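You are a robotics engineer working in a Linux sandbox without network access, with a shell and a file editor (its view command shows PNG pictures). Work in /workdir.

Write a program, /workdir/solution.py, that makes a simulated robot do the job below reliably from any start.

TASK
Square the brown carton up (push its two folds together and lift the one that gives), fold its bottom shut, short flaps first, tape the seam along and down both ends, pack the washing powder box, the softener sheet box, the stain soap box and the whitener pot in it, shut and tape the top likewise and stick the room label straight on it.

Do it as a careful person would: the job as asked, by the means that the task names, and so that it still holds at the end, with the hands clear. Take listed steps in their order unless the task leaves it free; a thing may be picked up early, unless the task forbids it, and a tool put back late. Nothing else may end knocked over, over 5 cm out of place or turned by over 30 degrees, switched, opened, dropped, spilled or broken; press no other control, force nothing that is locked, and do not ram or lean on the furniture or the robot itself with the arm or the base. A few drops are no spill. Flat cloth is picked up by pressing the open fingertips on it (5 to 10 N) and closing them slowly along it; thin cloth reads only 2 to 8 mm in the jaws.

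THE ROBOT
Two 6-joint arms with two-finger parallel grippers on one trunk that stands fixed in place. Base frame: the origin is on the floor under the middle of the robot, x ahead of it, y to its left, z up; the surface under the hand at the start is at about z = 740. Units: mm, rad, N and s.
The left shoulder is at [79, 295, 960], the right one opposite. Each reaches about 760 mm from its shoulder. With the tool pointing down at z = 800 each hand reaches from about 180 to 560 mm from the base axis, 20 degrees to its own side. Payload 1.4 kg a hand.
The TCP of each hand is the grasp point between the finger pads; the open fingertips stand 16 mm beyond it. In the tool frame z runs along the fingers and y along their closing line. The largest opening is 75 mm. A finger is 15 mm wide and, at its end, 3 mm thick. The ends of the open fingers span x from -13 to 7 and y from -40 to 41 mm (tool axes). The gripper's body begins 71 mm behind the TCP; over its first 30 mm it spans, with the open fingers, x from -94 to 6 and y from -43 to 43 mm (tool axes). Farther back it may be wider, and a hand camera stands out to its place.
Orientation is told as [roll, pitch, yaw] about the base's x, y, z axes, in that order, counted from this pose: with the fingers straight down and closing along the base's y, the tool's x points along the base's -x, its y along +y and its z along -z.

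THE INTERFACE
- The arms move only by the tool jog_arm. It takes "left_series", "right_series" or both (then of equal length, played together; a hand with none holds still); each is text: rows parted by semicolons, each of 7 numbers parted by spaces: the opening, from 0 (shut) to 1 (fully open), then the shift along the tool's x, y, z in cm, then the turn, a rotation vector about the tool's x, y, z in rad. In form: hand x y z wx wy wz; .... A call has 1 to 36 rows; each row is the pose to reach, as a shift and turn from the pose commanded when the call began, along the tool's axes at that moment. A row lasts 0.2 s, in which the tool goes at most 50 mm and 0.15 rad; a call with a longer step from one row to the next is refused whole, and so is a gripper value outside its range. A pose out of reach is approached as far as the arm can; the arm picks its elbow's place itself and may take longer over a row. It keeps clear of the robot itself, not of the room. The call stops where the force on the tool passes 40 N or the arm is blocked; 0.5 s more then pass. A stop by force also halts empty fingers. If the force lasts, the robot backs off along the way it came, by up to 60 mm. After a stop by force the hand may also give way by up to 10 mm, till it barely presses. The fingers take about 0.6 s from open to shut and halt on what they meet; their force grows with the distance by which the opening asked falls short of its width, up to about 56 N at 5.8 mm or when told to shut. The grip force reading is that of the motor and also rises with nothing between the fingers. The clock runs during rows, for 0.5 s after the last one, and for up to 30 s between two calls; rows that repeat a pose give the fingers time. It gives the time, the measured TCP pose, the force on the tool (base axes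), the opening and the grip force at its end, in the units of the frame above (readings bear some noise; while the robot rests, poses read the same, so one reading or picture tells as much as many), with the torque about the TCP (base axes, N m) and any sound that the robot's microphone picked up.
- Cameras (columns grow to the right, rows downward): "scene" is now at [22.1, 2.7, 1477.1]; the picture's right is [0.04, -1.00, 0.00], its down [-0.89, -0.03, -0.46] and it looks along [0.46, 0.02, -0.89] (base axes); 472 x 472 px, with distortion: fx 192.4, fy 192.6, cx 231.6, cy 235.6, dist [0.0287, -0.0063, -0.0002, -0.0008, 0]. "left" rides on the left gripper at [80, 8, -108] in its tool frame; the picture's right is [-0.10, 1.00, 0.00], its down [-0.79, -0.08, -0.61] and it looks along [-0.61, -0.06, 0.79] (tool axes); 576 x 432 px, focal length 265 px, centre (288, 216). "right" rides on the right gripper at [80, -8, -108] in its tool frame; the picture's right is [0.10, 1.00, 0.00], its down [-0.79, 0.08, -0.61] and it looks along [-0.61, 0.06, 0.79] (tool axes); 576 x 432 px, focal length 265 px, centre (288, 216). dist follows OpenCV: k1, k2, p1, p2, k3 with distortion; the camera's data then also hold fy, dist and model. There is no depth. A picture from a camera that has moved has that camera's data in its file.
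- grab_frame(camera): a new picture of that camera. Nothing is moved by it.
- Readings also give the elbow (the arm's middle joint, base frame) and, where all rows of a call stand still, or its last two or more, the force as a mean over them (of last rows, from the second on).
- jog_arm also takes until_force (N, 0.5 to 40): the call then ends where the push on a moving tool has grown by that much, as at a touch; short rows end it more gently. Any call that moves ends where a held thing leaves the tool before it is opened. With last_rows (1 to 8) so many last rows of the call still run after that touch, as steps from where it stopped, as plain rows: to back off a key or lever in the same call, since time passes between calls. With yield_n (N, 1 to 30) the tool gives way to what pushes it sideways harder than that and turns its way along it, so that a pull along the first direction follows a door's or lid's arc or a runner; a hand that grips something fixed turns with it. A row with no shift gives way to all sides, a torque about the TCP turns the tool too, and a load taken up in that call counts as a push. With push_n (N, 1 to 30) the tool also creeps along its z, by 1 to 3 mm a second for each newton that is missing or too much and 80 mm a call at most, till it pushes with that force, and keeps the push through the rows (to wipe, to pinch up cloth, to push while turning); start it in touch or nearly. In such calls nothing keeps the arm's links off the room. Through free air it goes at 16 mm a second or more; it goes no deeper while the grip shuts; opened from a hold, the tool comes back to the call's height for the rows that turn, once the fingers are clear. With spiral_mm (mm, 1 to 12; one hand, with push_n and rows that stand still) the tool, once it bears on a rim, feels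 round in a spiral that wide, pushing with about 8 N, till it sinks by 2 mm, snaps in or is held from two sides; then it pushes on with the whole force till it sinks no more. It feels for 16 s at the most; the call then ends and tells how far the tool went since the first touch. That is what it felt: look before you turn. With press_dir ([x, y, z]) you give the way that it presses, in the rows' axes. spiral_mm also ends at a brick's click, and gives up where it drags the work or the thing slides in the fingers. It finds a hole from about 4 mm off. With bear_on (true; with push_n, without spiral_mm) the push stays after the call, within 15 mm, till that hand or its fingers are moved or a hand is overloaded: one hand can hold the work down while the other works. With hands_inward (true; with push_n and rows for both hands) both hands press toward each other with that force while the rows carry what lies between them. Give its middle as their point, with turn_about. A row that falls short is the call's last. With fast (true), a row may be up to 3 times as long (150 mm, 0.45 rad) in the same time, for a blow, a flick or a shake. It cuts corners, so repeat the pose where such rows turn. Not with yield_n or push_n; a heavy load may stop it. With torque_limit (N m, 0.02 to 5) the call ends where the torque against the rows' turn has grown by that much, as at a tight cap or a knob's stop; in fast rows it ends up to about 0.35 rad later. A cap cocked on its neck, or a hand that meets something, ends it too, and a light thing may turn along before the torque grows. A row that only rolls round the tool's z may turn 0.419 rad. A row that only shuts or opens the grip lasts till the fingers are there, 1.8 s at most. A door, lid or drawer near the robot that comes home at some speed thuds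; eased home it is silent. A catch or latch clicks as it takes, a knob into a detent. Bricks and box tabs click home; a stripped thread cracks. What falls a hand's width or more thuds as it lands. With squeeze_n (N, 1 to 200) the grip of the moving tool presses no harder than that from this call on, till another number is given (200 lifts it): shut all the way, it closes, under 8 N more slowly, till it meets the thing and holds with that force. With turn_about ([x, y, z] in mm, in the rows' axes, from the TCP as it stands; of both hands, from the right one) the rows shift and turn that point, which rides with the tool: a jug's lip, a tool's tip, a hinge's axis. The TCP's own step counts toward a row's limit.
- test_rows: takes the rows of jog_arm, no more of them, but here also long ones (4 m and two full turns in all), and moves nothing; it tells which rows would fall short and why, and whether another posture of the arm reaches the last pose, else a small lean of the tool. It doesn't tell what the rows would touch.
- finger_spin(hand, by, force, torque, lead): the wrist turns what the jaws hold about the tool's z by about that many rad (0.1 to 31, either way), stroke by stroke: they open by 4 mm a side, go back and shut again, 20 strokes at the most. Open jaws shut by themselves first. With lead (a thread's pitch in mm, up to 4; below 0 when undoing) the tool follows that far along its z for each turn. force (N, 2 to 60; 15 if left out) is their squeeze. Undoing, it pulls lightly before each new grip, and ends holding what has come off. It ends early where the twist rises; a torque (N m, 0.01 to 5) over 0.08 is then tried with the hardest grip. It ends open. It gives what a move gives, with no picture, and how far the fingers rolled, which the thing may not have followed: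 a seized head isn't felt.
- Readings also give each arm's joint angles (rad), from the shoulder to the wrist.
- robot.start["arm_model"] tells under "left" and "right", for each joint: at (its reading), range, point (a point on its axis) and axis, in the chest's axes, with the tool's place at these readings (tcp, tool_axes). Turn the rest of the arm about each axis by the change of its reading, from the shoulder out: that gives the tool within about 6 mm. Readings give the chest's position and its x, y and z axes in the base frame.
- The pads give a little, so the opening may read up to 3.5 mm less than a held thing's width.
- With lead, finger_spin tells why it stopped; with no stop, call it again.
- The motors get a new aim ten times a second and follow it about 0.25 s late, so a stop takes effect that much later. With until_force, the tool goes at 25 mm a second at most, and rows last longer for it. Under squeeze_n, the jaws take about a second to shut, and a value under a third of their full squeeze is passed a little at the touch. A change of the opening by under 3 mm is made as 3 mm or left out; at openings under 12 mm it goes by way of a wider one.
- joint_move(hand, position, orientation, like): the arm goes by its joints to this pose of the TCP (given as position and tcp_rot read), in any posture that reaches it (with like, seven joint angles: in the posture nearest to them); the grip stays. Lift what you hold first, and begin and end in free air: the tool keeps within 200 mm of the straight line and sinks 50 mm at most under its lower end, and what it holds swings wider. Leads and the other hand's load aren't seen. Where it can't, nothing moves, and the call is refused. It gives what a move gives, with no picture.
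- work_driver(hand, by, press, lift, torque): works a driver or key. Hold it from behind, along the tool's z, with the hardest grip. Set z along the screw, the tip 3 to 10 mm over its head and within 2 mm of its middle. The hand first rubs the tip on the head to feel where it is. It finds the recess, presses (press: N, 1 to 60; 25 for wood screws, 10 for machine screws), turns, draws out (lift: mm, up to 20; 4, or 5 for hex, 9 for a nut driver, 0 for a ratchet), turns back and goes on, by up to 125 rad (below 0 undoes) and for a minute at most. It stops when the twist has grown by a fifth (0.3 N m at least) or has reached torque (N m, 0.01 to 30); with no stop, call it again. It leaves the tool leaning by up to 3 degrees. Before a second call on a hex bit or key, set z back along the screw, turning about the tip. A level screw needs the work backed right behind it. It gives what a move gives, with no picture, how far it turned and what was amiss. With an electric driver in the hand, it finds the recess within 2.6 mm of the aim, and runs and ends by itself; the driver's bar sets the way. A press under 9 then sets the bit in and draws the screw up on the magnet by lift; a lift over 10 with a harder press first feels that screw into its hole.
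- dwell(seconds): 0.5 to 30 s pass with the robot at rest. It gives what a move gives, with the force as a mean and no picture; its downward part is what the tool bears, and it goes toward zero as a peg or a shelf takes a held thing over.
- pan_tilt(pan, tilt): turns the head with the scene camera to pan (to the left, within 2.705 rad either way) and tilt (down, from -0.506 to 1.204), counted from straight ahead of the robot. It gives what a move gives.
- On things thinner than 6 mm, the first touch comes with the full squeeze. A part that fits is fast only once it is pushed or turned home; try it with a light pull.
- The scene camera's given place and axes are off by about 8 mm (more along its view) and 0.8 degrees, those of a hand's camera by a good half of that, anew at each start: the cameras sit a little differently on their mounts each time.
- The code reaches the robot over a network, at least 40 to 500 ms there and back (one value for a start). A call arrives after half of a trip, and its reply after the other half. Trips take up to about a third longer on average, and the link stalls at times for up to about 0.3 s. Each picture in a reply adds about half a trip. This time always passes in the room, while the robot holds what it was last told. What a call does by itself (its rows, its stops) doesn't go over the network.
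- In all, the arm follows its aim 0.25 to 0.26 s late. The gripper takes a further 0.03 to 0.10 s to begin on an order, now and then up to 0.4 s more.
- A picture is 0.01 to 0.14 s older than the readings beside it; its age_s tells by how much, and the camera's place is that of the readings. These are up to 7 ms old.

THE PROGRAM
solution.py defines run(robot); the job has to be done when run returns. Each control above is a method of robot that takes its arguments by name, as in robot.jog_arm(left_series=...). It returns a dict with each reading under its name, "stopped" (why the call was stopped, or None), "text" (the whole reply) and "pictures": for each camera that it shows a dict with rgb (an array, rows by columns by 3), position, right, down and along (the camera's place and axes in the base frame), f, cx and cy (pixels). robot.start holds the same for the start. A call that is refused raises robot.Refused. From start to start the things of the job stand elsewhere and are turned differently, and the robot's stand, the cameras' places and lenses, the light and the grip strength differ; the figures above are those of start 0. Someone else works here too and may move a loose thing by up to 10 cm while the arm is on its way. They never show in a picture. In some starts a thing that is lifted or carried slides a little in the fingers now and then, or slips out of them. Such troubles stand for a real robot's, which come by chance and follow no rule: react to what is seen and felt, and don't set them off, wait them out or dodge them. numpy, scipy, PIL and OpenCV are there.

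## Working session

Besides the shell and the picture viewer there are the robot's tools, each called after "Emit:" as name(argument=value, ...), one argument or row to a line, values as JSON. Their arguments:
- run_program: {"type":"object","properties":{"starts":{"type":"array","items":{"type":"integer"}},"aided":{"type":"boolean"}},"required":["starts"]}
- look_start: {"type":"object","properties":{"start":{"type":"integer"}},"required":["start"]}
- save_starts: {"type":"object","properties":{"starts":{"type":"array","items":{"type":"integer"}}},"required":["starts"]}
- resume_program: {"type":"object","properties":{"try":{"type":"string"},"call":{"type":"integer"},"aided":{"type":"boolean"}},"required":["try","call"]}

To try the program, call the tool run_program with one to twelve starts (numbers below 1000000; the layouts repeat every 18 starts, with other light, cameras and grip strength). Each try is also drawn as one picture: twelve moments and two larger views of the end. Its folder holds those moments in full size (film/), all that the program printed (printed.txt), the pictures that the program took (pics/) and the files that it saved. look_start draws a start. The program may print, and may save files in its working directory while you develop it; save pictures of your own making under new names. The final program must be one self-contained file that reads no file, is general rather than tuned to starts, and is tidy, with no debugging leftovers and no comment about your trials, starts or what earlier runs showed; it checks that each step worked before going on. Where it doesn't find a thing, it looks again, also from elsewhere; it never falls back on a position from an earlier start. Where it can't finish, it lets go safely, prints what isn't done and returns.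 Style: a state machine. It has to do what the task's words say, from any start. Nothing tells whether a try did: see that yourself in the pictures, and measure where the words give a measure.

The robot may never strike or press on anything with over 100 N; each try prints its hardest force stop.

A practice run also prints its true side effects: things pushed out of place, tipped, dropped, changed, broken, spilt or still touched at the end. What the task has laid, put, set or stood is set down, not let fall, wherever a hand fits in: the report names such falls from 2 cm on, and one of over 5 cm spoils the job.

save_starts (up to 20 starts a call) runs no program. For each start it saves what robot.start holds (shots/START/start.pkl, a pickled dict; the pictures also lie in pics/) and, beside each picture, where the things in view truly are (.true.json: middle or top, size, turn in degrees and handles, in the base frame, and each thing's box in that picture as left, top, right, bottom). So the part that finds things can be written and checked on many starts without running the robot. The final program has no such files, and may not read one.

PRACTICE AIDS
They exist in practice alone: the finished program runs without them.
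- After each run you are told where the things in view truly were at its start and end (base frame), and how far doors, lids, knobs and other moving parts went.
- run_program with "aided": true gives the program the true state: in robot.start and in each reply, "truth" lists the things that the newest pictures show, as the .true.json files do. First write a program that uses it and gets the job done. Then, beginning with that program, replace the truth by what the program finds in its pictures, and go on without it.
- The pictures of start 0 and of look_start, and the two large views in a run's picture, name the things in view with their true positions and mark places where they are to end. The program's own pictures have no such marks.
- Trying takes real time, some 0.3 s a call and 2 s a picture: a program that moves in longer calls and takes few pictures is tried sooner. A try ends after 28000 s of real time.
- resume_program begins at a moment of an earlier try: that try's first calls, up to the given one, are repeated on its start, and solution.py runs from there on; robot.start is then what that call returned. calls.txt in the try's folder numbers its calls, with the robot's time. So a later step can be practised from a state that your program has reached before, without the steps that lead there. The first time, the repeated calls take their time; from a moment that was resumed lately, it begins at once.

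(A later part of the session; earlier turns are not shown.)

```bash
cd /workdir && ls dev runs | head -100
```

```text
dev:
__pycache__
col.py
dry.py
gun.py
lib.py
lib0.py
mont.py
st.py

runs:
002_start1
003_start6
004_start0
005_start0
006_start0
007_start0
008_start0
009_start16
009_start2
009_start6
009_start8
010_start0
011_start0
012_start0
013_start0
014_start0
015_start0
016_start0
017_start0
017_start11
018_start0
019_start0
020_start0
021_start0
022_start0
023_start0
024_start0
025_start0
026_start0
027_start0
028_start0
029_start0
030_start0
031_start0
032_start0
033_start0
034_start0
035_start0
036_start0
037_start0
038_start0
039_start0
040_start0
041_start0
042_start0
043_start0
```

```bash
cd /workdir && cat dev/lib.py
```

```text
import numpy as np, cv2, time, os, pickle, json
from scipy.spatial.transform import Rotation as Rot
np.set_printoptions(precision=1,suppress=True,linewidth=220)
R0=np.diag([-1.,1,-1])
def V(*a): return np.array(a,float)
def unit(v): v=np.asarray(v,float); return v/np.linalg.norm(v)
def rpy2R(r): return Rot.from_euler('xyz',r).as_matrix()@R0
def R2rpy(R): return Rot.from_matrix(R@R0).as_euler('xyz')
def ori(r=0,p=0,y=0): return rpy2R(np.radians([r,p,y]))
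def rot(ax,deg): return Rot.from_rotvec(unit(ax)*np.radians(deg)).as_matrix()
def rx(d): return rot([1,0,0],d)
def ry(d): return rot([0,1,0],d)
def rz(d): return rot([0,0,1],d)
def frame(z,x):
    z=unit(z); x=unit(np.asarray(x,float)-z*np.dot(x,z)); return np.column_stack([x,np.cross(z,x),z])
SIDE={'left':1,'right':-1}
LO=np.array([-2.58,-1.535,0.035,-1.535,0.035,-2.059]); HI=np.array([3.019,2.059,3.054,1.535,3.106,2.059])
def ik(h,p,R):
    s=SIDE[h]; W=np.asarray(p,float)-R@V(44,0,166.3)-V(60,300*s,960)
    a1=np.arctan2(W[1],W[0]); Q=rz(-np.degrees(a1))@R; z=Q[:,2]
    a5=np.arcsin(np.clip(z[1],-1,1)); ph=np.arctan2(-z[0],-z[2])
    M=(ry(np.degrees(ph))@rx(np.degrees(a5))).T@Q@R0; a6=np.arctan2(M[1,0],M[0,0])
    u=np.hypot(W[0],W[1])-20+74*np.sin(ph); v=W[2]+74*np.cos(ph); d=np.hypot(u,v)
    L1,L2=264,np.hypot(245,60); c=(d*d-L1*L1-L2*L2)/(2*L1*L2)
    e=np.arccos(np.clip(c,-1,1)); a2=np.arctan2(u,v)-np.arctan2(L2*np.sin(e),L1+L2*np.cos(e))
    a3=e-np.arctan2(245,60); a4=ph-a2-a3
    q=V(-s*a1,a2,a3+np.pi/2,a4+np.pi/2,s*a5+np.pi/2,s*a6)
    mg=min(np.min(q-LO),np.min(HI-q),(L1+L2-d)/60)
    return q,mg
def fk(h,q):
    s=SIDE[h]; D=np.degrees; P=[]
    R=rz(D(-s*q[0])); p=V(60,300*s,960)+R@V(20,0,0); P.append(p)
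    R=R@ry(D(q[1])); p=p+R@V(0,0,264); P.append(p)
    R=R@ry(D(q[2])-90); p=p+R@V(245,0,60); P.append(p)
    R=R@ry(D(q[3])-90); p=p+R@V(0,0,-74); P.append(p)
    R=R@rx(s*(D(q[4])-90))@rz(s*D(q[5]))@R0; p=p+R@V(44,0,166.3); P.append(p)
    return P,R
def q6(r,h): q=r[h+'_joint angles']; return V(q[0],q[1],*q[3:])
class Bot:
    def __init__(s,robot,res=None):
        s.r=robot; s.last=robot.start; s.n=0; s.truth=robot.start.get('truth',[])
        s.cmd={h:s.pose(h) for h in ('left','right')}
        s.g={h:min(1,s.last[h+'_grip_width']/74.5) for h in ('left','right')}
        s.log={}; s.strict=True
        if res:
            import glob
            s.log=pickle.load(open(glob.glob(f'/workdir/runs/{res[0]:03d}*/state.pkl')[0],'rb')); s.n=res[1]
            s.cmd,s.g,s.last=s.log[s.n]
        import atexit
    def keep(s):
        s.log[s.n]=(dict(s.cmd),dict(s.g),{k:v for k,v in s.last.items() if k!='pictures'}); pickle.dump(s.log,open('state.pkl','wb'))
    def got(s,r):
        s.n+=1
        if 'left_position' in r: s.last=r
        if 'truth' in r: s.truth=r['truth']
        return r
    def T(s,name):
        for t in s.truth:
            if t['name']==name or t['name']=='brown carton '+name: return t
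    def pose(s,h): return np.array(s.last[h+'_position'],float),rpy2R(s.last[h+'_tcp_rot'])
    def F(s,h): return np.array(s.last[h+'_wrist_force'])
    def pic(s,c,tag=None):
        r=s.got(s.r.grab_frame(camera=c)); s.keep(); p=r['pictures'][c]
        if tag: cv2.imwrite(f'{s.n:03d}_{c}_{tag}.png',p['rgb'][...,::-1])
        return p
    def head(s,pan,tilt): s.got(s.r.pan_tilt(pan=pan,tilt=tilt)); s.keep()
    def dwell(s,t): s.got(s.r.dwell(seconds=t)); s.keep()
    def jm(s,h,p,R,**k):
        s.got(s.r.joint_move(hand=h,position=[float(x) for x in p],orientation=[float(x) for x in R2rpy(R)],**k))
        s.cmd[h]=(np.array(p,float),R); s.keep()
        return s.last
    def path(s,wps,step=40,rstep=0.13,hold=0,**k):
        """wps: list of dicts hand->(p,R[,g])"""
        hands=[h for h in ('left','right') if any(h in w for w in wps)]
        cur={h:(*s.cmd[h],s.g[h]) for h in hands}; rows=[]
        for w in wps:
            nx={h:cur[h] for h in hands}
            for h in hands:
                if h in w:
                    t=w[h]; nx[h]=(cur[h][0] if t[0] is None else np.array(t[0],float),cur[h][1] if t[1] is None else t[1],t[2] if len(t)>2 else cur[h][2])
            n=max([w.get('n',1)]+[int(np.ceil(max(np.linalg.norm(nx[h][0]-cur[h][0])/w.get('step',step),Rot.from_matrix(cur[h][1].T@nx[h][1]).magnitude()/rstep)-1e-6)) for h in hands])
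            for i in range(1,n+1):
                rows.append({h:(cur[h][0]+(nx[h][0]-cur[h][0])*i/n,cur[h][1]@Rot.from_rotvec(Rot.from_matrix(cur[h][1].T@nx[h][1]).as_rotvec()*i/n).as_matrix(),nx[h][2]) for h in hands})
            cur=nx
        rows+=[rows[-1]]*hold
        for h in hands:
            ms=[ik(h,r[h][0],r[h][1]) for r in rows]; i=int(np.argmin([m[1] for m in ms]))
            if ms[i][1]<0:
                print('!! reach',h,'row',i,rows[i][h][0],np.round(ms[i][0],2).tolist(),round(ms[i][1],2))
                if s.strict: raise SystemExit('reach')
        if DRY: s.check(rows,hands)
        while rows:
            part,rows=rows[:36],rows[36:]; kk=dict(k)
            for h in hands:
                p0,Ra=s.cmd[h]
                kk[h+'_series']='; '.join(' '.join('%.4f'%v for v in [r[h][2],*(Ra.T@(r[h][0]-p0)/10),*Rot.from_matrix(Ra.T@r[h][1]).as_rotvec()]) for r in part)
            s.got(s.r.jog_arm(**kk))
            for h in hands: s.cmd[h]=part[-1][h][:2]; s.g[h]=part[-1][h][2]
            extra=[l for l in s.last['text'].split('\n') if not l.startswith(('stops so far','clock','left_','right_','left joints','right joints','chest','head'))]
            if extra: print('  #',s.n,[e[:110] for e in extra])
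            if s.last['stopped'] or 'push_n' in k or 'yield_n' in k:
                for h in hands: s.cmd[h]=s.pose(h)
            s.keep()
            if s.last['stopped'] and 'left the tool' in s.last['text']:
                i=int(s.last['text'].split('stopped in row ')[1].split()[0].strip(':;,')); rows=part[max(0,i-2):]+rows; continue
            if s.last['stopped'] and 'until_force' not in k and 'torque_limit' not in k and s.strict: s.show('STOP'); s.carton(); raise SystemExit('stopped')
            if 'out of reach' in s.last['text'] and s.strict: print(s.last['text'][:600]); raise SystemExit('short')
            if s.last['stopped']: break
        return s.last
    obs=(); gun=None
    def check(s,rows,hands):
        import col,gun,inspect
        ln=[f.lineno for f in inspect.stack() if f.filename.endswith('solution.py')][:1]; o=[]
        for h in hands:
            r=np.array([col.clear(h,w[h],s.obs,True) for w in rows]); i=r[:,1].argmin()
            if r[:,0].min()<.08 or r[i,1]<12 or r[:,2].min()<12: o.append('%s ik %.2f obs %d@%d/%d room %d'%(h[0],r[:,0].min(),r[i,1],i,len(rows),r[:,2].min()))
        cur={h:(*s.cmd[h],s.g[h]) for h in SIDE}; aa=[]; gg=[]
        for w in rows[::2]+rows[-1:]:
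            w={**cur,**w}; ex=None
            if s.gun is not None:
                P=gun.gunpts(w['right'],s.gun); ex=np.column_stack([P,np.full(len(P),3)]); gg.append(min(col.boxd(P,*x).min() for x in [*s.obs,col.PLAT,col.TABLE]))
            aa.append(col.armarm(w['left'],w['right'],ex))
        if min(aa)<15: o.append('arms %d'%min(aa))
        if gg and min(gg)<12: o.append('gun %d'%min(gg))
        if o: print('  line',ln,'; '.join(o))
    def move(s,**k):
        w={h:k.pop(h) for h in ('left','right','n') if h in k}
        return s.path([w],**k)
    def settle(s,tol=1.5,it=3,**tg):
        for i in range(it):
            w={}
            for h,t in tg.items():
                p,R=s.pose(h); e=np.array(t[0])-p
                if np.linalg.norm(e)>tol: w[h]=(s.cmd[h][0]+e*0.9,s.cmd[h][1])
            if not w: break
            s.path([w],hold=1)
    def show(s,tag='',hands=('left','right')):
        for h in hands:
            p,R=s.pose(h); c=s.cmd[h]
            print(s.n,tag,h[0],'p',p,'err',p-c[0],'rerr',np.degrees(Rot.from_matrix(R@c[1].T).as_rotvec()),'F',s.F(h),'w',s.last[h+'_grip_width'],s.last[h+'_grasp_force'])
    def carton(s,tag=''):
        o=[]
        for t in s.truth:
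            n=t['name']
            if n=='brown carton': o.insert(0,f"C{t['centre']} y{t['yaw']} t{t['tilt']}")
            elif n.startswith('brown carton') and 'now' in t: o.append(''.join(w[0] if w!='bottom' else 'B' for w in n.split()[2:])+'=%g'%t['now'])
        o=o[:1]+[x for x in o[1:] if abs(float(x.split('=')[1]))>1.5 and x[:2] not in('bw','rw')]+[x for x in o[1:] if x[:2]=='rw' and not any(y[:2]=='lw' for y in o)]
        print('   ',s.n,tag,o[0] if o else '',' '.join(sorted(o[1:])))
    def save(s):
        pickle.dump((s.cmd,s.g),open(f'state_{s.n}.pkl','wb'))
def project(pic,P):
    d=np.atleast_2d(P)-pic['position']; z=d@pic['along']; x=d@pic['right']/z; y=d@pic['down']/z
    if 'dist' in pic:
        k1,k2,p1,p2,k3=pic['dist']; r2=x*x+y*y; g=1+k1*r2+k2*r2*r2+k3*r2**3
        x,y=x*g+2*p1*x*y+p2*(r2+2*x*x),y*g+p1*(r2+2*y*y)+2*p2*x*y
    return np.column_stack([pic['cx']+pic['f']*x,pic['cy']+pic.get('fy',pic['f'])*y])
def rays(pic,uv):
    uv=np.atleast_2d(np.asarray(uv,float))
    K=np.array([[pic['f'],0,pic['cx']],[0,pic.get('fy',pic['f']),pic['cy']],[0,0,1]])
    n=cv2.undistortPoints(uv.reshape(-1,1,2),K,np.array(pic.get('dist',np.zeros(5)),float)).reshape(-1,2)
    return n[:,:1]*pic['right']+n[:,1:]*pic['down']+np.array(pic['along'])
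def ground(pic,uv,z=740):
    d=rays(pic,uv); return pic['position']+d*((z-pic['position'][2])/d[:,2:])
def loadpic(f):
    p={k:(np.array(v) if isinstance(v,list) else v) for k,v in json.load(open(f[:-4]+'.json')).items()}
    p['rgb']=cv2.imread(f)[...,::-1].copy(); return p
def lookpose(h,target,R,dist,ang=17):
    cam=V(80,8*SIDE[h],-108); d=V(-np.sin(np.radians(ang)),0,np.cos(np.radians(ang)))
    return np.asarray(target,float)-R@(cam+d*dist),R
def tip(p,R,off=(0,0,16)):
    """TCP pose that puts the tool point off at p"""
    return np.asarray(p,float)-R@np.asarray(off,float),R
def jac(h,q,off=(0,0,0)):
    P,R=fk(h,q); p=P[-1]+R@np.asarray(off,float); J=np.zeros((6,6))
    for i in range(6):
        d=np.zeros(6); d[i]=1e-5; P2,R2=fk(h,q+d)
        J[:3,i]=(P2[-1]+R2@np.asarray(off,float)-p)/1e-5/1000; J[3:,i]=Rot.from_matrix(R2@R.T).as_rotvec()/1e-5
    return J
def jshow(b,h):
    q=q6(b.last,h); qc=ik(h,*b.cmd[h])[0]; tau=jac(h,q).T@np.r_[b.F(h),b.last[h+'_torque']]
    print('      J',h[0],'dq',np.round(q-qc,3).tolist(),'tau',np.round(tau,2).tolist())
KJ=V(80,80,80,11,11,11)
def load(h,pose,f,off=(0,0,16),m=(0,0,0)):
    """command that holds the hand at pose while its tip pushes with force f"""
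    q=ik(h,*pose[:2])[0]; dq=jac(h,q,off).T@np.r_[f,m]/KJ
    P,R=fk(h,q+dq); return (P[-1],R,*pose[2:])
def clamp(h,c,Rc,kap=35,half=78):
    s=SIDE[h]; k=np.radians(kap)
    z=V(0,-s*np.cos(k),-np.sin(k)); x=V(0,-s*np.sin(k),np.cos(k))
    return tip(c+Rc@V(0,s*half,0),Rc@frame(z,x))
def both(c,Rc,f=0,half=78,g=0.8,kap=35,**k):
    w=dict(k)
    for h in SIDE:
        p=clamp(h,c,Rc,kap,half); w[h]=(*(load(h,p,Rc@V(0,-SIDE[h]*f,0)) if f else p),g)
    return w
import sys
DRY='dry' in os.path.basename(sys.argv[0]) if sys.argv else False
```

```bash
cd /workdir && cat dev/st.py dev/col.py dev/gun.py dev/dry.py dev/mont.py; cat solution.py
```

```text
from lib import *
def flat_pose(b):
    t=b.T('brown carton'); Y=rz(t['yaw']+90); c=V(*t['centre']); c[2]=740
    return c-75*Y[:,1],t['yaw']+90
def drag(b,goal):
    c,a=flat_pose(b); G=0.02
    def w(c,a,z,f=0,**k):
        o=dict(k)
        for h,s in SIDE.items():
            p=tip(c+rz(a)@V(0,s*120,z),ori(0,-10,a-s*10)); o[h]=(*(load(h,p,[0,0,-f]) if f else p),G)
        return o
    b.path([w(c,a,120),w(c,a,25),w(c,a,6,n=3),w(c,a,6,6,n=2)],hold=2); b.show()
    b.path([w(goal,0,6,6,step=15)],hold=2); b.carton()
    c,a=flat_pose(b); goal=goal+(goal-c)
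    b.path([w(goal,-a,6,6,step=15)],hold=2); b.carton()
    c,a=flat_pose(b)
    b.path([w(c,a,6,n=2),w(c,a,60,n=4)]); b.carton()
def square(b,yB,top=116,wait=4):
    c,a=flat_pose(b); Y=rz(a); offL=V(0,20,16); gL=.53
    P=lambda y,z: c+Y@V(0,y,z)
    RL=Y@ori(-25); RR=Y@ori(5); ey=Y[:,1]; ez=V(0,0,1)
    b.path([dict(left=(*tip(P(205,70),RL,offL),gL),right=(*tip(P(-200,70),RR),.02)),dict(left=tip(P(203,25),RL,offL),right=tip(P(-198,25),RR)),dict(left=tip(P(203,-4),RL,offL),right=tip(P(-196,-6),RR),n=3)],hold=2); b.show()
    for f,z in ((3,0),(8,0),(14,0),(14,10),(14,20),(18,30),(22,40),(22,60)):
        b.move(left=load('left',tip(P(182-z*z/440,z-1),RL,offL),-f*ey+ez*(f*z/370+(1 if z else -1)),offL),right=load('right',tip(P(-192,0),RR),f*ey-5*ez),n=2,hold=1)
    b.show(); b.carton()
    off=V(0,20,14)
    def step(th,f,yC=-196,zC=0,al=5,n=3):
        k=np.clip((th-18)/72,0,1); t=np.radians(th)
        A=P(yC+153+220*np.cos(t),2+220*np.sin(t)); C=P(yC,zC); d=unit(C-A)
        RL=Y@ry(-25*k)@ori(-25-10*min(1,2*k)); RR=Y@ry(-10*k)@ori(al)
        return dict(left=load('left',tip(A,RL,off),f*d,off),right=load('right',tip(C,RR),-f*(d@ey)*ey-2*(zC<1)*ez),n=n)
    for s in ((20,12),(25,7),(35,5),(45,4),(55,3),(60,1,-196,10,10)):
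        b.path([step(*s)],hold=1); b.carton()
    yC=yB-150-c[1]
    b.path([step(68,1,(yC-196)/2,15,25),step(78,1,yC,15,35),step(90,1,yC,15,45)],hold=1); b.carton()
    b.path([step(t,1,yC,15,58,n=1) for t in range(90,top-5,4)],hold=2); b.carton('top'); b.show()
    for i in range(wait): b.dwell(30)
    b.path([step(t,0,yC,15,58,n=1) for t in range(top-8,89,-3)],hold=1); b.carton()
    p,R=b.cmd['left']; b.path([dict(left=(p+(0,50,15),R),n=10),dict(left=(p+(0,130,20),R),n=8)]); b.carton()
    p,R=b.cmd['right']; b.path([dict(right=(p+(0,-50,40),R)),dict(right=(p+(0,-80,150),R))]); b.carton()
def tube(b):
    """centre and axes (x: bottom to top, y: towards the front wall)"""
    f=V(*b.T('brown carton')['centre']); k=b.T('back wall'); 
    return (f+V(*k['centre']))/2,f-V(*k['centre']),V(*k['axis'])
def tipover(b,c,yaw,goal,z1,p0=-50,f=8,ang=90,g=.8,lift=55):
    Y=rz(yaw)
    b.path([both(c+V(0,0,90),Y@ry(p0+10),half=130,g=g),both(c,Y@ry(p0),half=110,g=g)],hold=1)
    b.path([both(c,Y@ry(p0),half=78,n=4,g=g),both(c,Y@ry(p0),f,n=3,g=g)],hold=2); b.show(); b.carton()
    hi=V(*goal,max(c[2],z1)+lift)
    b.path([both(hi,ry(p0),f,n=5,g=g)],hold=1); b.carton()
    b.path([both(hi+V(0,0,(z1-max(c[2],z1))*max(0,t-45)/45),ry(p0+t),f,g=g) for t in range(5,ang+1,5)],hold=1); b.show(); b.carton()
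    b.path([both(V(*goal,z1-5),ry(p0+ang),f,n=6,g=g)],hold=2); b.show(); b.carton()
    b.path([both(V(*goal,z1),ry(p0+ang),0,n=3,g=g),both(V(*goal,z1+10),ry(p0+ang),0,half=120,n=3,g=g),both(V(*goal,z1+80),ry(0),0,half=150,g=g)],hold=1); b.carton()
def clearp(h,q):
    P,R=fk(h,q); o=[]
    for a,b_,r in ((P[1],P[2],32),(P[2],P[3],35),(P[3],P[3]+R[:,2]*90,40)):
        for t in np.linspace(0,1,6):
            p=a+(b_-a)*t; o.append(np.hypot(max(p[0]-155,0),max(p[2]-890,0))-r)
    return min(o)
def margin(h,poses):
    m=9
    for p in poses:
        q,g=ik(h,*p[:2]); m=min(m,g,clearp(h,q)/100)
    return m
def tipover(b,c,yaw,goal,z1,f=8,ang=90,g=.8,lift=55,kap=35):
    Y=rz(yaw); I=np.eye(3); top=max(c[2],z1)+lift; G=V(*goal,0); Z=V(0,0,1)
    A=[(c+90*Z,Y,10,130,0,1),(c,Y,0,110,0,1)]
    B=[(c,Y,0,78,0,4),(c,Y,0,78,f,3)]
    C=[((c+G)/2*(1,1,0)+Z*top,rz(yaw/2),0,78,f,5)]+[(G+Z*(top+(z1+lift-top)*max(0,t-45)/45),I,t,78,f,1) for t in range(5,ang+1,5)]
    D=[(G+Z*(z1-5),I,ang,78,f,6)]
    E=[(G+Z*z1,I,ang,78,0,3),(G+Z*(z1+10),I,ang,120,0,3),(G+Z*(z1+80),I,ang-30,150,0,1)]
    def pose(h,w,p0):
        R=w[1]@ry(p0+w[2]); p=clamp(h,w[0],R,kap,w[3])
        return (*(load(h,p,R@V(0,-SIDE[h]*w[4],0)) if w[4] else p),g)
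    P0={}
    for h in SIDE:
        sc={p0:margin(h,[pose(h,w,p0) for w in A+B+C[::3]+D+E]) for p0 in range(-70,-19,5)}; P0[h]=max(sc,key=sc.get); print(h,P0[h],round(sc[P0[h]],2))
    for part in (A,B,C,D,E):
        b.path([dict(n=w[5],**{h:pose(h,w,P0[h]) for h in SIDE}) for w in part],hold=2); b.carton()
        if part is B or part is D: b.show()
def standup(b,c,yaw,th,goal,f=8,g=1,kap=30,up=40,lift=55):
    """tall tube with centre c, corner angle th -> standing bottom up"""
    Z=V(0,0,1); G=V(*goal,0); z1=863
    def pose(h,w,p0):
        c,yw,t,th,out,f=w[:6]; s=SIDE[h]; Rb=rz(yw)@ry(t); L=rx(th-90)
        R=Rb@L@ry(p0)
        at=c+Rb@(V(0,s*75,0)+L@V(0,s*(3+out),up))
        p=clamp(h,at,R,kap,0)
        return (*(load(h,p,Rb@V(0,-s*f,0)) if f else p),g)
    A=[(c+70*Z,yaw,10,th,50,0,1),(c,yaw,0,th,30,0,1)]
    B=[(c,yaw,0,th,0,0,4),(c,yaw,0,th,0,f,3)]
    B2=[(c*(1,1,0)+Z*853,yaw,0,90,0,f,3)]
    C=[((c+G)/2*(1,1,0)+Z*(z1+lift),yaw/2,0,90,0,f,5)]+[(G+Z*(z1+lift),0,t,90,0,f,1) for t in range(5,91,5)]
    D=[(G+Z*(z1-5),0,90,90,0,f,6)]
    E=[(G+Z*z1,0,90,90,0,0,3),(G+Z*(z1+10),0,90,90,40,0,3),(G+Z*(z1+80),0,60,90,70,0,1)]
    P0={}
    for h in SIDE:
        sc={p0:min(.15,margin(h,[pose(h,w,p0) for w in A+B+C[::3]+D+E])) for p0 in range(-90,-19,5)}; P0[h]=max(sc,key=sc.get); print(h,P0[h],round(sc[P0[h]],2))
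    for part in (A,B[:1],B[1:],B2,C[:1],C[1:10],C[10:],D,E):
        b.path([dict(n=w[6],**{h:pose(h,w,P0[h]) for h in SIDE}) for w in part],hold=2); b.carton()
        if part is B2 or part is D: b.show()
def cpose(h,c,t=0,out=0,f=0,p0=-70,up=40,kap=30,g=1,yaw=0,sh=0):
    """clamp pose; c tube centre, t pitch of the tube (0 lying, 90 standing), sh shear"""
    s=SIDE[h]; Rb=rz(yaw)@ry(t); d=rx(sh)@V(0,s,0)
    p=clamp(h,c+Rb@(75*d+V(0,s*(3+out),up)),Rb@ry(p0),kap,0)
    return (*(load(h,p,-f*Rb@d) if f else p),g)
def cl(c,n=1,**k): return dict(n=n,**{h:cpose(h,V(*c),**k) for h in SIDE})
def cw(c,psi=0,p=0,out=0,f=0,half=78,kap=30,g=1,**k):
    w=dict(k)
    for h,s in SIDE.items():
        P=clamp(h,V(*c),rz(psi)@ry(p),kap,half+out)
        w[h]=(*(load(h,P,rz(psi)@V(0,-s*f,0)) if f else P),g)
    return w
def box(b,dry=None):
    """centre of the walls and yaw of the seam, from the truth"""
    if DRY and dry: return V(*dry[:3]),dry[3]
    f=V(*b.T('brown carton')['centre']); k=V(*b.T('back wall')['centre']); d=f-k
    if d[1]<0: d=-d
    return (f+k)/2,np.degrees(np.arctan2(d[1],d[0]))-90
def arc(c,psi,n,d,al,rho=50,gap=8,lat=0):
    """point on the outer face of the flap with outward normal n (carton axes), turned in by al"""
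    n=V(*n,0); a=np.radians(al); ez=V(0,0,1)
    return c+rz(psi)@(n*d+48*ez+rho*(ez*np.cos(a)-n*np.sin(a))+gap*(n*np.cos(a)+ez*np.sin(a))+lat*np.cross(ez,n))
def c3(c,psi=0,p=0,out=0,f=0,half=78,kap=30,**k):
    w=cw(c,psi,p,out,f,half,kap,1,**k); w['right']=(*w['right'][:2],.02); return w
from st import *
import itertools
def boxpts(lo,hi,n=3): return np.array(list(itertools.product(*[np.linspace(a,b,n) for a,b in zip(lo,hi)])))
def handpts(h,g,tips=True):
    P=[]; w=g*37.5
    for s in (1,-1):
        for z in ([16,5] if tips else [])+[-12,-30,-55,-71]:
            k=min(1,(16-z)/71)
            for x in (7,-3-27*k,-13-52*k):
                for y in (w,w+3+22*k): P.append((x,s*y,z))
    P=np.array(P,float)
    cyl=np.array([(-44+33*np.cos(a),33*np.sin(a),z) for a in np.arange(8)*np.pi/4 for z in (-120,-145,-170,-195)])
    cam=boxpts((-15,-15,-28),(15,15,0))@ry(-38).T+V(80,8*SIDE[h],-108)
    return np.vstack([P,boxpts((-94,-43,-101),(6,43,-71)),cyl,cam,[(30,0,-125)]])
def hpts(h,pose,tips=True,g=None):
    g=pose[2] if len(pose)>2 else (g or 0)
    return pose[0]+handpts(h,g,tips)@pose[1].T
def armballs(h,pose):
    q,m=ik(h,*pose[:2]); P,R=fk(h,q); o=[]
    for a,b,r in ((P[0],P[1],42),(P[1],P[2],36),(P[2],P[3],36)):
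        o+=[(*(a+(b-a)*t),r) for t in np.linspace(0,1,7)]
    return np.array(o),m
def boxd(P,c,R,half):
    d=np.abs((P-c)@R)-half
    return np.linalg.norm(np.maximum(d,0),axis=1)+np.minimum(d.max(1),0)
def panels(c,Rc,fl=(0,0,0,0),low=(0,0,0,0),hollow=True):
    """c wall centre; Rc x seam, z up; fl angles of upper flaps (-x,+x,-y,+y), None = absent"""
    o=[]
    for i,(n,d,L) in enumerate(((V(-1,0,0),110,75),(V(1,0,0),110,75),(V(0,-1,0),75,110),(V(0,1,0),75,110))):
        t=np.cross(V(0,0,1),n); ez=V(0,0,1)
        o.append((c+Rc@(n*d),Rc@np.column_stack([t,n,ez]),V(L,2,48)))
        for sg,ang in ((1,fl[i]),(-1,low[i])):
            if ang is None: continue
            a=np.radians(ang); u=sg*ez*np.cos(a)-n*np.sin(a)
            o.append((c+Rc@(n*d+sg*48*ez+37.5*u),Rc@np.column_stack([t,np.cross(u,t),u]),V(L,2,37.5)))
    return o
PLAT=(V(-100,0,600),np.eye(3),V(255,600,290)); MAST=(V(-40,0,1200),np.eye(3),V(45,35,400)); TABLE=(V(400,0,640),np.eye(3),V(900,900,100))
def clear(h,pose,obs=(),tips=False):
    """ik margin, hand clearance to obs, arm/hand clearance to platform, mast"""
    B,m=armballs(h,pose); P=hpts(h,pose,tips)
    co=min([99]+[min(boxd(P,*o).min(),(boxd(B[:,:3],*o)-B[:,3]).min()) for o in obs])
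    cr=min(min(boxd(P,*o).min(),(boxd(B[7:,:3],*o)-B[7:,3]).min()) for o in (PLAT,MAST,TABLE))
    return m,co,cr
def armarm(L,R,extra=None):
    S=[]
    for h,p in (('left',L),('right',R)):
        P=hpts(h,p); S.append(np.vstack([armballs(h,p)[0],np.column_stack([P,np.full(len(P),3)])]))
    if extra is not None: S[1]=np.vstack([S[1],extra])
    return (np.linalg.norm(S[0][:,None,:3]-S[1][None,:,:3],axis=2)-S[0][:,None,3]-S[1][None,:,3]).min()
def score(h,poses,obs=(),tips=False):
    """worst margin: joints in rad, clearances in units of 80 mm"""
    r=np.array([clear(h,p,obs[i] if obs and isinstance(obs[0],list) else obs,tips) for i,p in enumerate(poses)]).min(0)
    return min(r[0],r[1]/80,r[2]/80),r
def ear(h,c,Rc,phi,p=0,cam=1,half=73,rho=50,lat=0,g=0):
    """pinch on the upper flap at side s (carton axes: z up the tube, y to the left); phi outward bend"""
    s=SIDE[h]; a=np.radians(phi); u=V(0,s*np.sin(a),np.cos(a)); ex=V(1,0,0); k=np.radians(p)
    z=-u*np.cos(k)+ex*np.sin(k); x=cam*(ex*np.cos(k)+u*np.sin(k))
    return (*tip(c+Rc@(V(lat,s*half,48)+rho*u),Rc@frame(z,x),(0,0,10)),g)
def earw(c,Rc,phi,p=0,th=90,lat=0,g=0,hands=('left','right'),stage=2,**k):
    """stage 0 before the flap, 1 round its edge, 2 pinched"""
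    w=dict(k); t=np.radians(th)
    for h in hands:
        s=SIDE[h]; cc=V(*c)+Rc@V(s*75*np.cos(t),0,0); half=75*np.sin(t)-2
        P=ear(h,cc,Rc,phi,p,-1,half,50,lat,g)
        if stage<2:
            e=cc+Rc@V(lat,s*half,123); P=(*tip(e,P[1],(0,0,-8 if stage else 45)),1)
        w[h]=P
    return w
def view(h,eye,target,angs=(25,38,50),g=1):
    """best hand pose with its camera at eye and target in view"""
    d=unit(V(*target)-V(*eye)); best=None
    for ang in angs:
        dt=V(-np.sin(np.radians(ang)),0,np.cos(np.radians(ang)))
        for ro in range(0,360,15):
            R=rot(d,ro)@frame(d,(0.01,0.02,1))@frame(dt,(1,0,0)).T
            P=(V(*eye)-R@V(80,8*SIDE[h],-108),R,g); s=min(score(h,[P])[0],.3)-ang/1000
            if best is None or s>best[0]: best=(s,P)
    return best[1]
def jline(h,A,B,n=10,lift=0):
    """waypoints from pose A to pose B, straight in joint angles"""
    qa,qb=ik(h,*A[:2])[0],ik(h,*B[:2])[0]; o=[]
    for t in np.linspace(0,1,n+1)[1:]:
        P,R=fk(h,qa+(qb-qa)*t); o.append({h:(P[-1]+V(0,0,lift*np.sin(np.pi*t)),R,*B[2:])})
    return o
def fpt(c,Rc,i,al,rho=55,gap=3,lat=0):
    """point on the outer face of upper flap i (-x,+x,-y,+y), turned in by al; and the inward normal"""
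    n,d=((V(-1,0,0),108),(V(1,0,0),108),(V(0,-1,0),73),(V(0,1,0),73))[i]; a=np.radians(al); ez=V(0,0,1)
    m=n*np.cos(a)+ez*np.sin(a)
    return V(*c)+Rc@(n*d+48*ez+rho*(ez*np.cos(a)-n*np.sin(a))+gap*m+lat*np.cross(ez,n)),-Rc@m
def aim(az,el,roll=0):
    """tool pointing to azimuth az, el degrees below level, rolled from camera-below"""
    return rz(az)@ry(el-90)@R0@rz(roll)
def best(h,f,grid,top=5):
    o=[]
    for g in itertools.product(*grid):
        poses,obs=f(*g); o.append((*score(h,poses,obs),g))
    o.sort(key=lambda t:-t[0])
    for s,r,g in o[:top]: print(h,g,round(s,2),np.round(r,2).tolist())
    return o
def shortw(c,psi,an,af,gap=3,fn=None,ff=None,rho=50,**k):
    w=dict(k); Rc=rz(psi)
    for h,i,a,f in (('left',0,an,fn),('right',1,af,ff)):
        if a is None: continue
        t=np.clip(a/90,0,1); R=aim(-35,50+10*t,0) if i==0 else aim(90,38+28*t,30)
        p,n=fpt(c,Rc,i,a,rho,gap); w[h]=(*load(h,tip(p,R),n*(min(4,a/7) if f is None else f)),.02)
    return w
def longw(c,psi,a,gap=3,f=None,rho=50,lat=(0,0),hands=('left','right'),**k):
    w=dict(k); Rc=rz(psi)
    for h,i,l in (('left',3,lat[0]),('right',2,lat[1])):
        if h not in hands: continue
        t=np.clip(a/90,0,1); R=aim(-SIDE[h]*80+psi/2,15+30*t,0)
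        p,n=fpt(c,Rc,i,a,rho,gap,l); w[h]=(*load(h,tip(p,R),n*(min(5,a/6) if f is None else f)),.02)
    return w
from st import *
ROLL=V(141.5,-50.5,0); 
def grip(gam,ug=-85,flip=1,deep=8):
    """tool pose in gun frame"""
    g=np.radians(gam); z=V(np.sin(g),0,-np.cos(g)); x=flip*V(-np.cos(g),0,-np.sin(g))
    return V(ug,-17,0)+deep*z,frame(z,x)
def gunR(psi,beta):
    b=np.radians(beta); u=V(np.cos(b),0,-np.sin(b)); v=V(np.sin(b),0,np.cos(b))
    return rz(psi)@np.column_stack([u,v,np.cross(u,v)])
def hand(roller,Rg,G): return roller+Rg@(G[0]-ROLL),Rg@G[1]
def tpath(H):
    return [(150,H-40,85),(122,H-50,85),(122,H+5,85),(90,H+12,75),(30,H+12,70),(-40,H+12,50),(-110,H+12,35),(-122,H-30,35),(-122,H-75,35),(-122,H-75,60)]
if __name__=='__main__':
  for cx in (360,420):
    for flip in (1,-1):
      print('cx',cx,'flip',flip,' psi 15..-75')
      for gam in (-30,-15,0,15,30,45):
        G=grip(gam,flip=flip); o=[]
        for psi in range(15,-76,-15):
            o.append('/'.join('%5.2f'%margin('right',[hand(V(cx,-20,z)+rz(psi)@V(s,0,0),gunR(psi,be),G) for s,z,be in tpath(H)]) for H in (911,836)))
        print('%4d'%gam,'  '.join(o))
def gunpose(b,dry=None):
    if DRY and dry: return V(*dry[:2],769),dry[2]
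    t=b.T('red tape gun'); print('   gun',t['centre'],t['yaw'],t['tilt']); return V(*t['centre']),t['yaw']
def swing(b,c,yaw,by):
    P0=c+rz(yaw)@V(50,0,0); sg=np.sign(by)
    def w(a,gap,z,**k):
        p=P0+rz(yaw+a)@V(-135,-17+sg*(22+gap),0); p[2]=z
        return dict(k,right=(*tip(p,ori(0,0,60 if sg>0 else -80)),.02))
    b.path([w(0,20,930),w(0,20,762)],hold=1)
    b.path([w(a,0,762,n=2) for a in np.linspace(0,by,7)],hold=2)
    b.path([w(by,25,762,n=2),w(by,25,900)])
GUNPTS=np.array([(u,v,w) for w in (-29,29) for u,v in [(35.5+54*np.cos(a),8.5+54*np.sin(a)) for a in np.arange(12)*np.pi/6]+[(141.5+12*np.cos(a),-50.5+12*np.sin(a)) for a in np.arange(8)*np.pi/4]+[(130,-25)]]+[(u,v,w) for u in (-153,-93,-33) for v in (-29,-5) for w in (-19,19)])
def gunof(pose,G):
    Rg=pose[1]@G[1].T; return pose[0]-Rg@G[0],Rg
def gunpts(pose,G):
    c,Rg=gunof(pose,G); return c+GUNPTS@Rg.T
def gload(P,G,f=(0,0,0),W=5.8,dq=0):
    """command that holds the gun at hand pose P while its roller pushes with f"""
    q=ik('right',*P[:2])[0]; com=G[1].T@(V(20,0,0)-G[0]); ro=G[1].T@(ROLL-G[0])
    d=(jac('right',q,com).T@V(0,0,W,0,0,0)+jac('right',q,ro).T@np.r_[f,0,0,0])/KJ
    A,R=fk('right',q+d+dq); return A[-1],R
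def roller(P,G):
    c,Rg=gunof(P,G); u=Rg[:,0]
    return c+Rg@ROLL,np.degrees(np.arctan2(-u[2],Rg[2,1]))
def truegun(b,G):
    """gun centre and axes from the truth"""
    c0,R0_=gunof(b.pose('right'),G); t=b.T('red tape gun')
    if DRY or not t or 'handles' not in t: return c0,R0_
    from scipy.optimize import least_squares
    c=V(*t['centre']); h=V(*t['handles'][0])
    def f(w):
        R=Rot.from_rotvec(w).as_matrix()@R0_
        return np.r_[c+R@V(-93,-17.5,0)-h,2*(np.degrees(np.arccos(R[2,2]))-t['tilt']),w*3]
    return c,Rot.from_rotvec(least_squares(f,np.zeros(3)).x).as_matrix()@R0_
def trueG(b,G):
    """grip transform that makes the readings agree with the truth now"""
    c,R=truegun(b,G); p,Rh=b.pose('right'); return R.T@(p-c),R.T@Rh
"""dry run of solution.py: rows are taken as reached, truth stays as at the start"""
import sys,os,re,glob; sys.path[:0]=['/workdir','/workdir/dev']
from lib import *
import lib
class Fake:
    def __init__(s):
        src=open('/workdir/solution.py').read(); m=re.search(r'res=\((\d+),(\d+)\)',src)
        if m: s.start=pickle.load(open(glob.glob(f'/workdir/runs/{int(m[1]):03d}*/state.pkl')[0],'rb'))[int(m[2])][2]
        else:
            n=sys.argv[1] if len(sys.argv)>1 else '0'; s.start=pickle.load(open(f'/workdir/shots/{n}/start.pkl','rb'))
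            s.start['truth']=[t for f in glob.glob(f'/workdir/shots/{n}/pics/*true.json') for t in json.load(open(f))['things']]
        s.l=dict(s.start); s.l.update(text='clock',stopped=None); s.t=0
    def __getattr__(s,n):
        def f(**k):
            if n=='grab_frame': return dict(pictures={k['camera']:dict(rgb=np.zeros((4,4,3),np.uint8))})
            s.t+=k.get('seconds',.6)+.2*max(k.get(h+'_series','').count(';')+1 for h in SIDE)
            return s.l
        return f
keep=Bot.keep
def k2(s):
    for h in SIDE: s.last[h+'_position']=s.cmd[h][0]; s.last[h+'_tcp_rot']=R2rpy(s.cmd[h][1])
Bot.keep=k2; Bot.show=Bot.carton=lambda *a,**k:None
os.chdir('/tmp'); import solution; r=Fake(); solution.run(r); print('dry ok, %.0f s'%r.t)
import sys,cv2,numpy as np,glob,os
# usage: mont.py out cols scale files...
out,cols,sc=sys.argv[1],int(sys.argv[2]),float(sys.argv[3])
ims=[]
for f in sys.argv[4:]:
    im=cv2.imread(f)
    if 'right' in os.path.basename(f) or 'left' in os.path.basename(f): im=im[::-1,::-1].copy()
    im=cv2.resize(im,None,fx=sc,fy=sc,interpolation=cv2.INTER_CUBIC if sc>1 else cv2.INTER_AREA)
    cv2.putText(im,os.path.basename(f)[:-4],(4,16),0,0.55,(0,255,255),2)
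    ims.append(im)
H=max(i.shape[0] for i in ims);W=max(i.shape[1] for i in ims)
rows=(len(ims)+cols-1)//cols
g=np.zeros((rows*H,cols*W,3),np.uint8)
for k,i in enumerate(ims): g[k//cols*H:k//cols*H+i.shape[0],k%cols*W:k%cols*W+i.shape[1]]=i
cv2.imwrite(out,g)
import sys; sys.path.insert(0,'/workdir/dev')
from col import *
def run(robot):
    b=Bot(robot,res=(26,51)); Z=V(0,0,1)
    c,psi=box(b,(311,-21,864,6)); b.obs=panels(c,rz(psi))
    b.path([{h:(b.cmd[h][0]+V(0,s*40,150),None) for h,s in SIDE.items()}])
    R=aim(0,48,0)
    b.path(jline('right',b.cmd['right'],(*tip(V(385,-21,1075),aim(10,35,0)),1),lift=40))
    b.path([dict(right=tip(V(400,-21,960),R)),dict(right=tip(V(405,-21,890),R))]); b.carton()
    b.path([dict(right=tip(V(485,-30,890),aim(-10,48,0)),step=15)],hold=1); b.carton()
    c,psi=box(b,(382,-20,864,-10)); print(c,psi); b.obs=panels(c,rz(psi))
    b.path([dict(right=tip(V(410,-30,900),R)),dict(right=tip(V(400,-30,1060),aim(0,35,0))),dict(right=tip(V(420,-200,1040),aim(40,35,0)))])
    W=shortw(c+rz(psi)@V(0,-130,0),psi,0,0,28); b.path(jline('right',b.cmd['right'],W['right'])); W=shortw(c+rz(psi)@V(0,130,30),psi,0,0,28); b.path(jline('left',b.cmd['left'],W['left']))
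    b.path([shortw(c,psi,0,0,25)],hold=1); b.carton(); b.show(); b.obs=()
    for a0,a1 in ((-5,45),(45,90),(90,130)):
        b.path([shortw(c,psi,a,a) for a in range(a0+5,a1+1,5)],hold=2); b.carton(); print(box(b))
    b.show(); b.pic('scene'); b.pic('left')
    b.path([shortw(c,psi,a,a,10,0,0) for a in (120,105,90,75)]+[dict(left=tip(c+V(-70,20,150),aim(-35,45,0)),right=tip(c+V(50,-20,150),aim(80,40,20)))],hold=1); b.carton(); print(box(b))
```

```bash
cd /workdir && ls runs/043_start0 runs/043_start0/film runs/043_start0/pics; cat runs/043_start0/printed.txt; ls start0 start0/pics
```

```text
runs/043_start0:
calls.txt
film
film.png
pics
printed.txt
solution.py
state.pkl

runs/043_start0/film:
00_0s.png
01_13s.png
02_24s.png
03_43s.png
04_56s.png
05_70s.png
06_82s.png
07_94s.png
08_131s.png
09_158s.png
10_181s.png
11_184s.png

runs/043_start0/pics:
086_scene.json
086_scene.png
087_left.json
087_left.png
    54  C[303.0, 55.0, 864.0] y-174.0 t90 lw=90.1
    55  C[378.0, 57.0, 864.0] y-176.0 t90 lw=82.2
[373. -20. 864.] -3.7152891054287664
    59  C[353.0, 34.0, 864.0] y-171.0 t90 lw=73.8
59  l p [225.    2.2 965.9] err [-6.9  7.7 -8.4] rerr [ 1.7  1.5 -1.2] F [-1.4  6.  -3.3] w 1.7 0.0
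59  r p [498.7 -42.2 979.4] err [-7.  -1.   7.5] rerr [0.5 0.3 1.1] F [-12.8  -2.2  -3.5] w 1.3 0.0
    60  C[398.0, 19.0, 864.0] y-159.0 t90 lBf=2.3 lw=32.6
(array([354.5, -43.5, 864. ]), np.float64(-34.83791680599924))
    61  C[404.0, 30.0, 864.0] y-142.0 t90 lBf=1.6 lw=20.9
(array([366. , -35.5, 864. ]), np.float64(-30.120278247996808))
    62  C[409.0, 29.0, 864.0] y-139.0 t90 lw=19.2
(array([372.5, -37. , 864. ]), np.float64(-28.94392340060157))
62  l p [293.3  -9.1 899.2] err [14.7 -9.7 19.1] rerr [-3.1 -3.2  0.2] F [ 1.7 -1.7  7.1] w 1.7 0.3
62  r p [451.1 -33.2 911.7] err [-3.5  2.4 23.2] rerr [ 1.4 -0.3  0.1] F [-0.1 -1.   7.6] w 1.3 0.0
    65  C[373.0, 48.0, 864.0] y-129.0 t90 lw=49.4
(array([388., -27., 864.]), np.float64(11.309932474020215))
start0:
pics

start0/pics:
000_left.json
000_left.png
000_right.json
000_right.png
000_scene.json
000_scene.png
```

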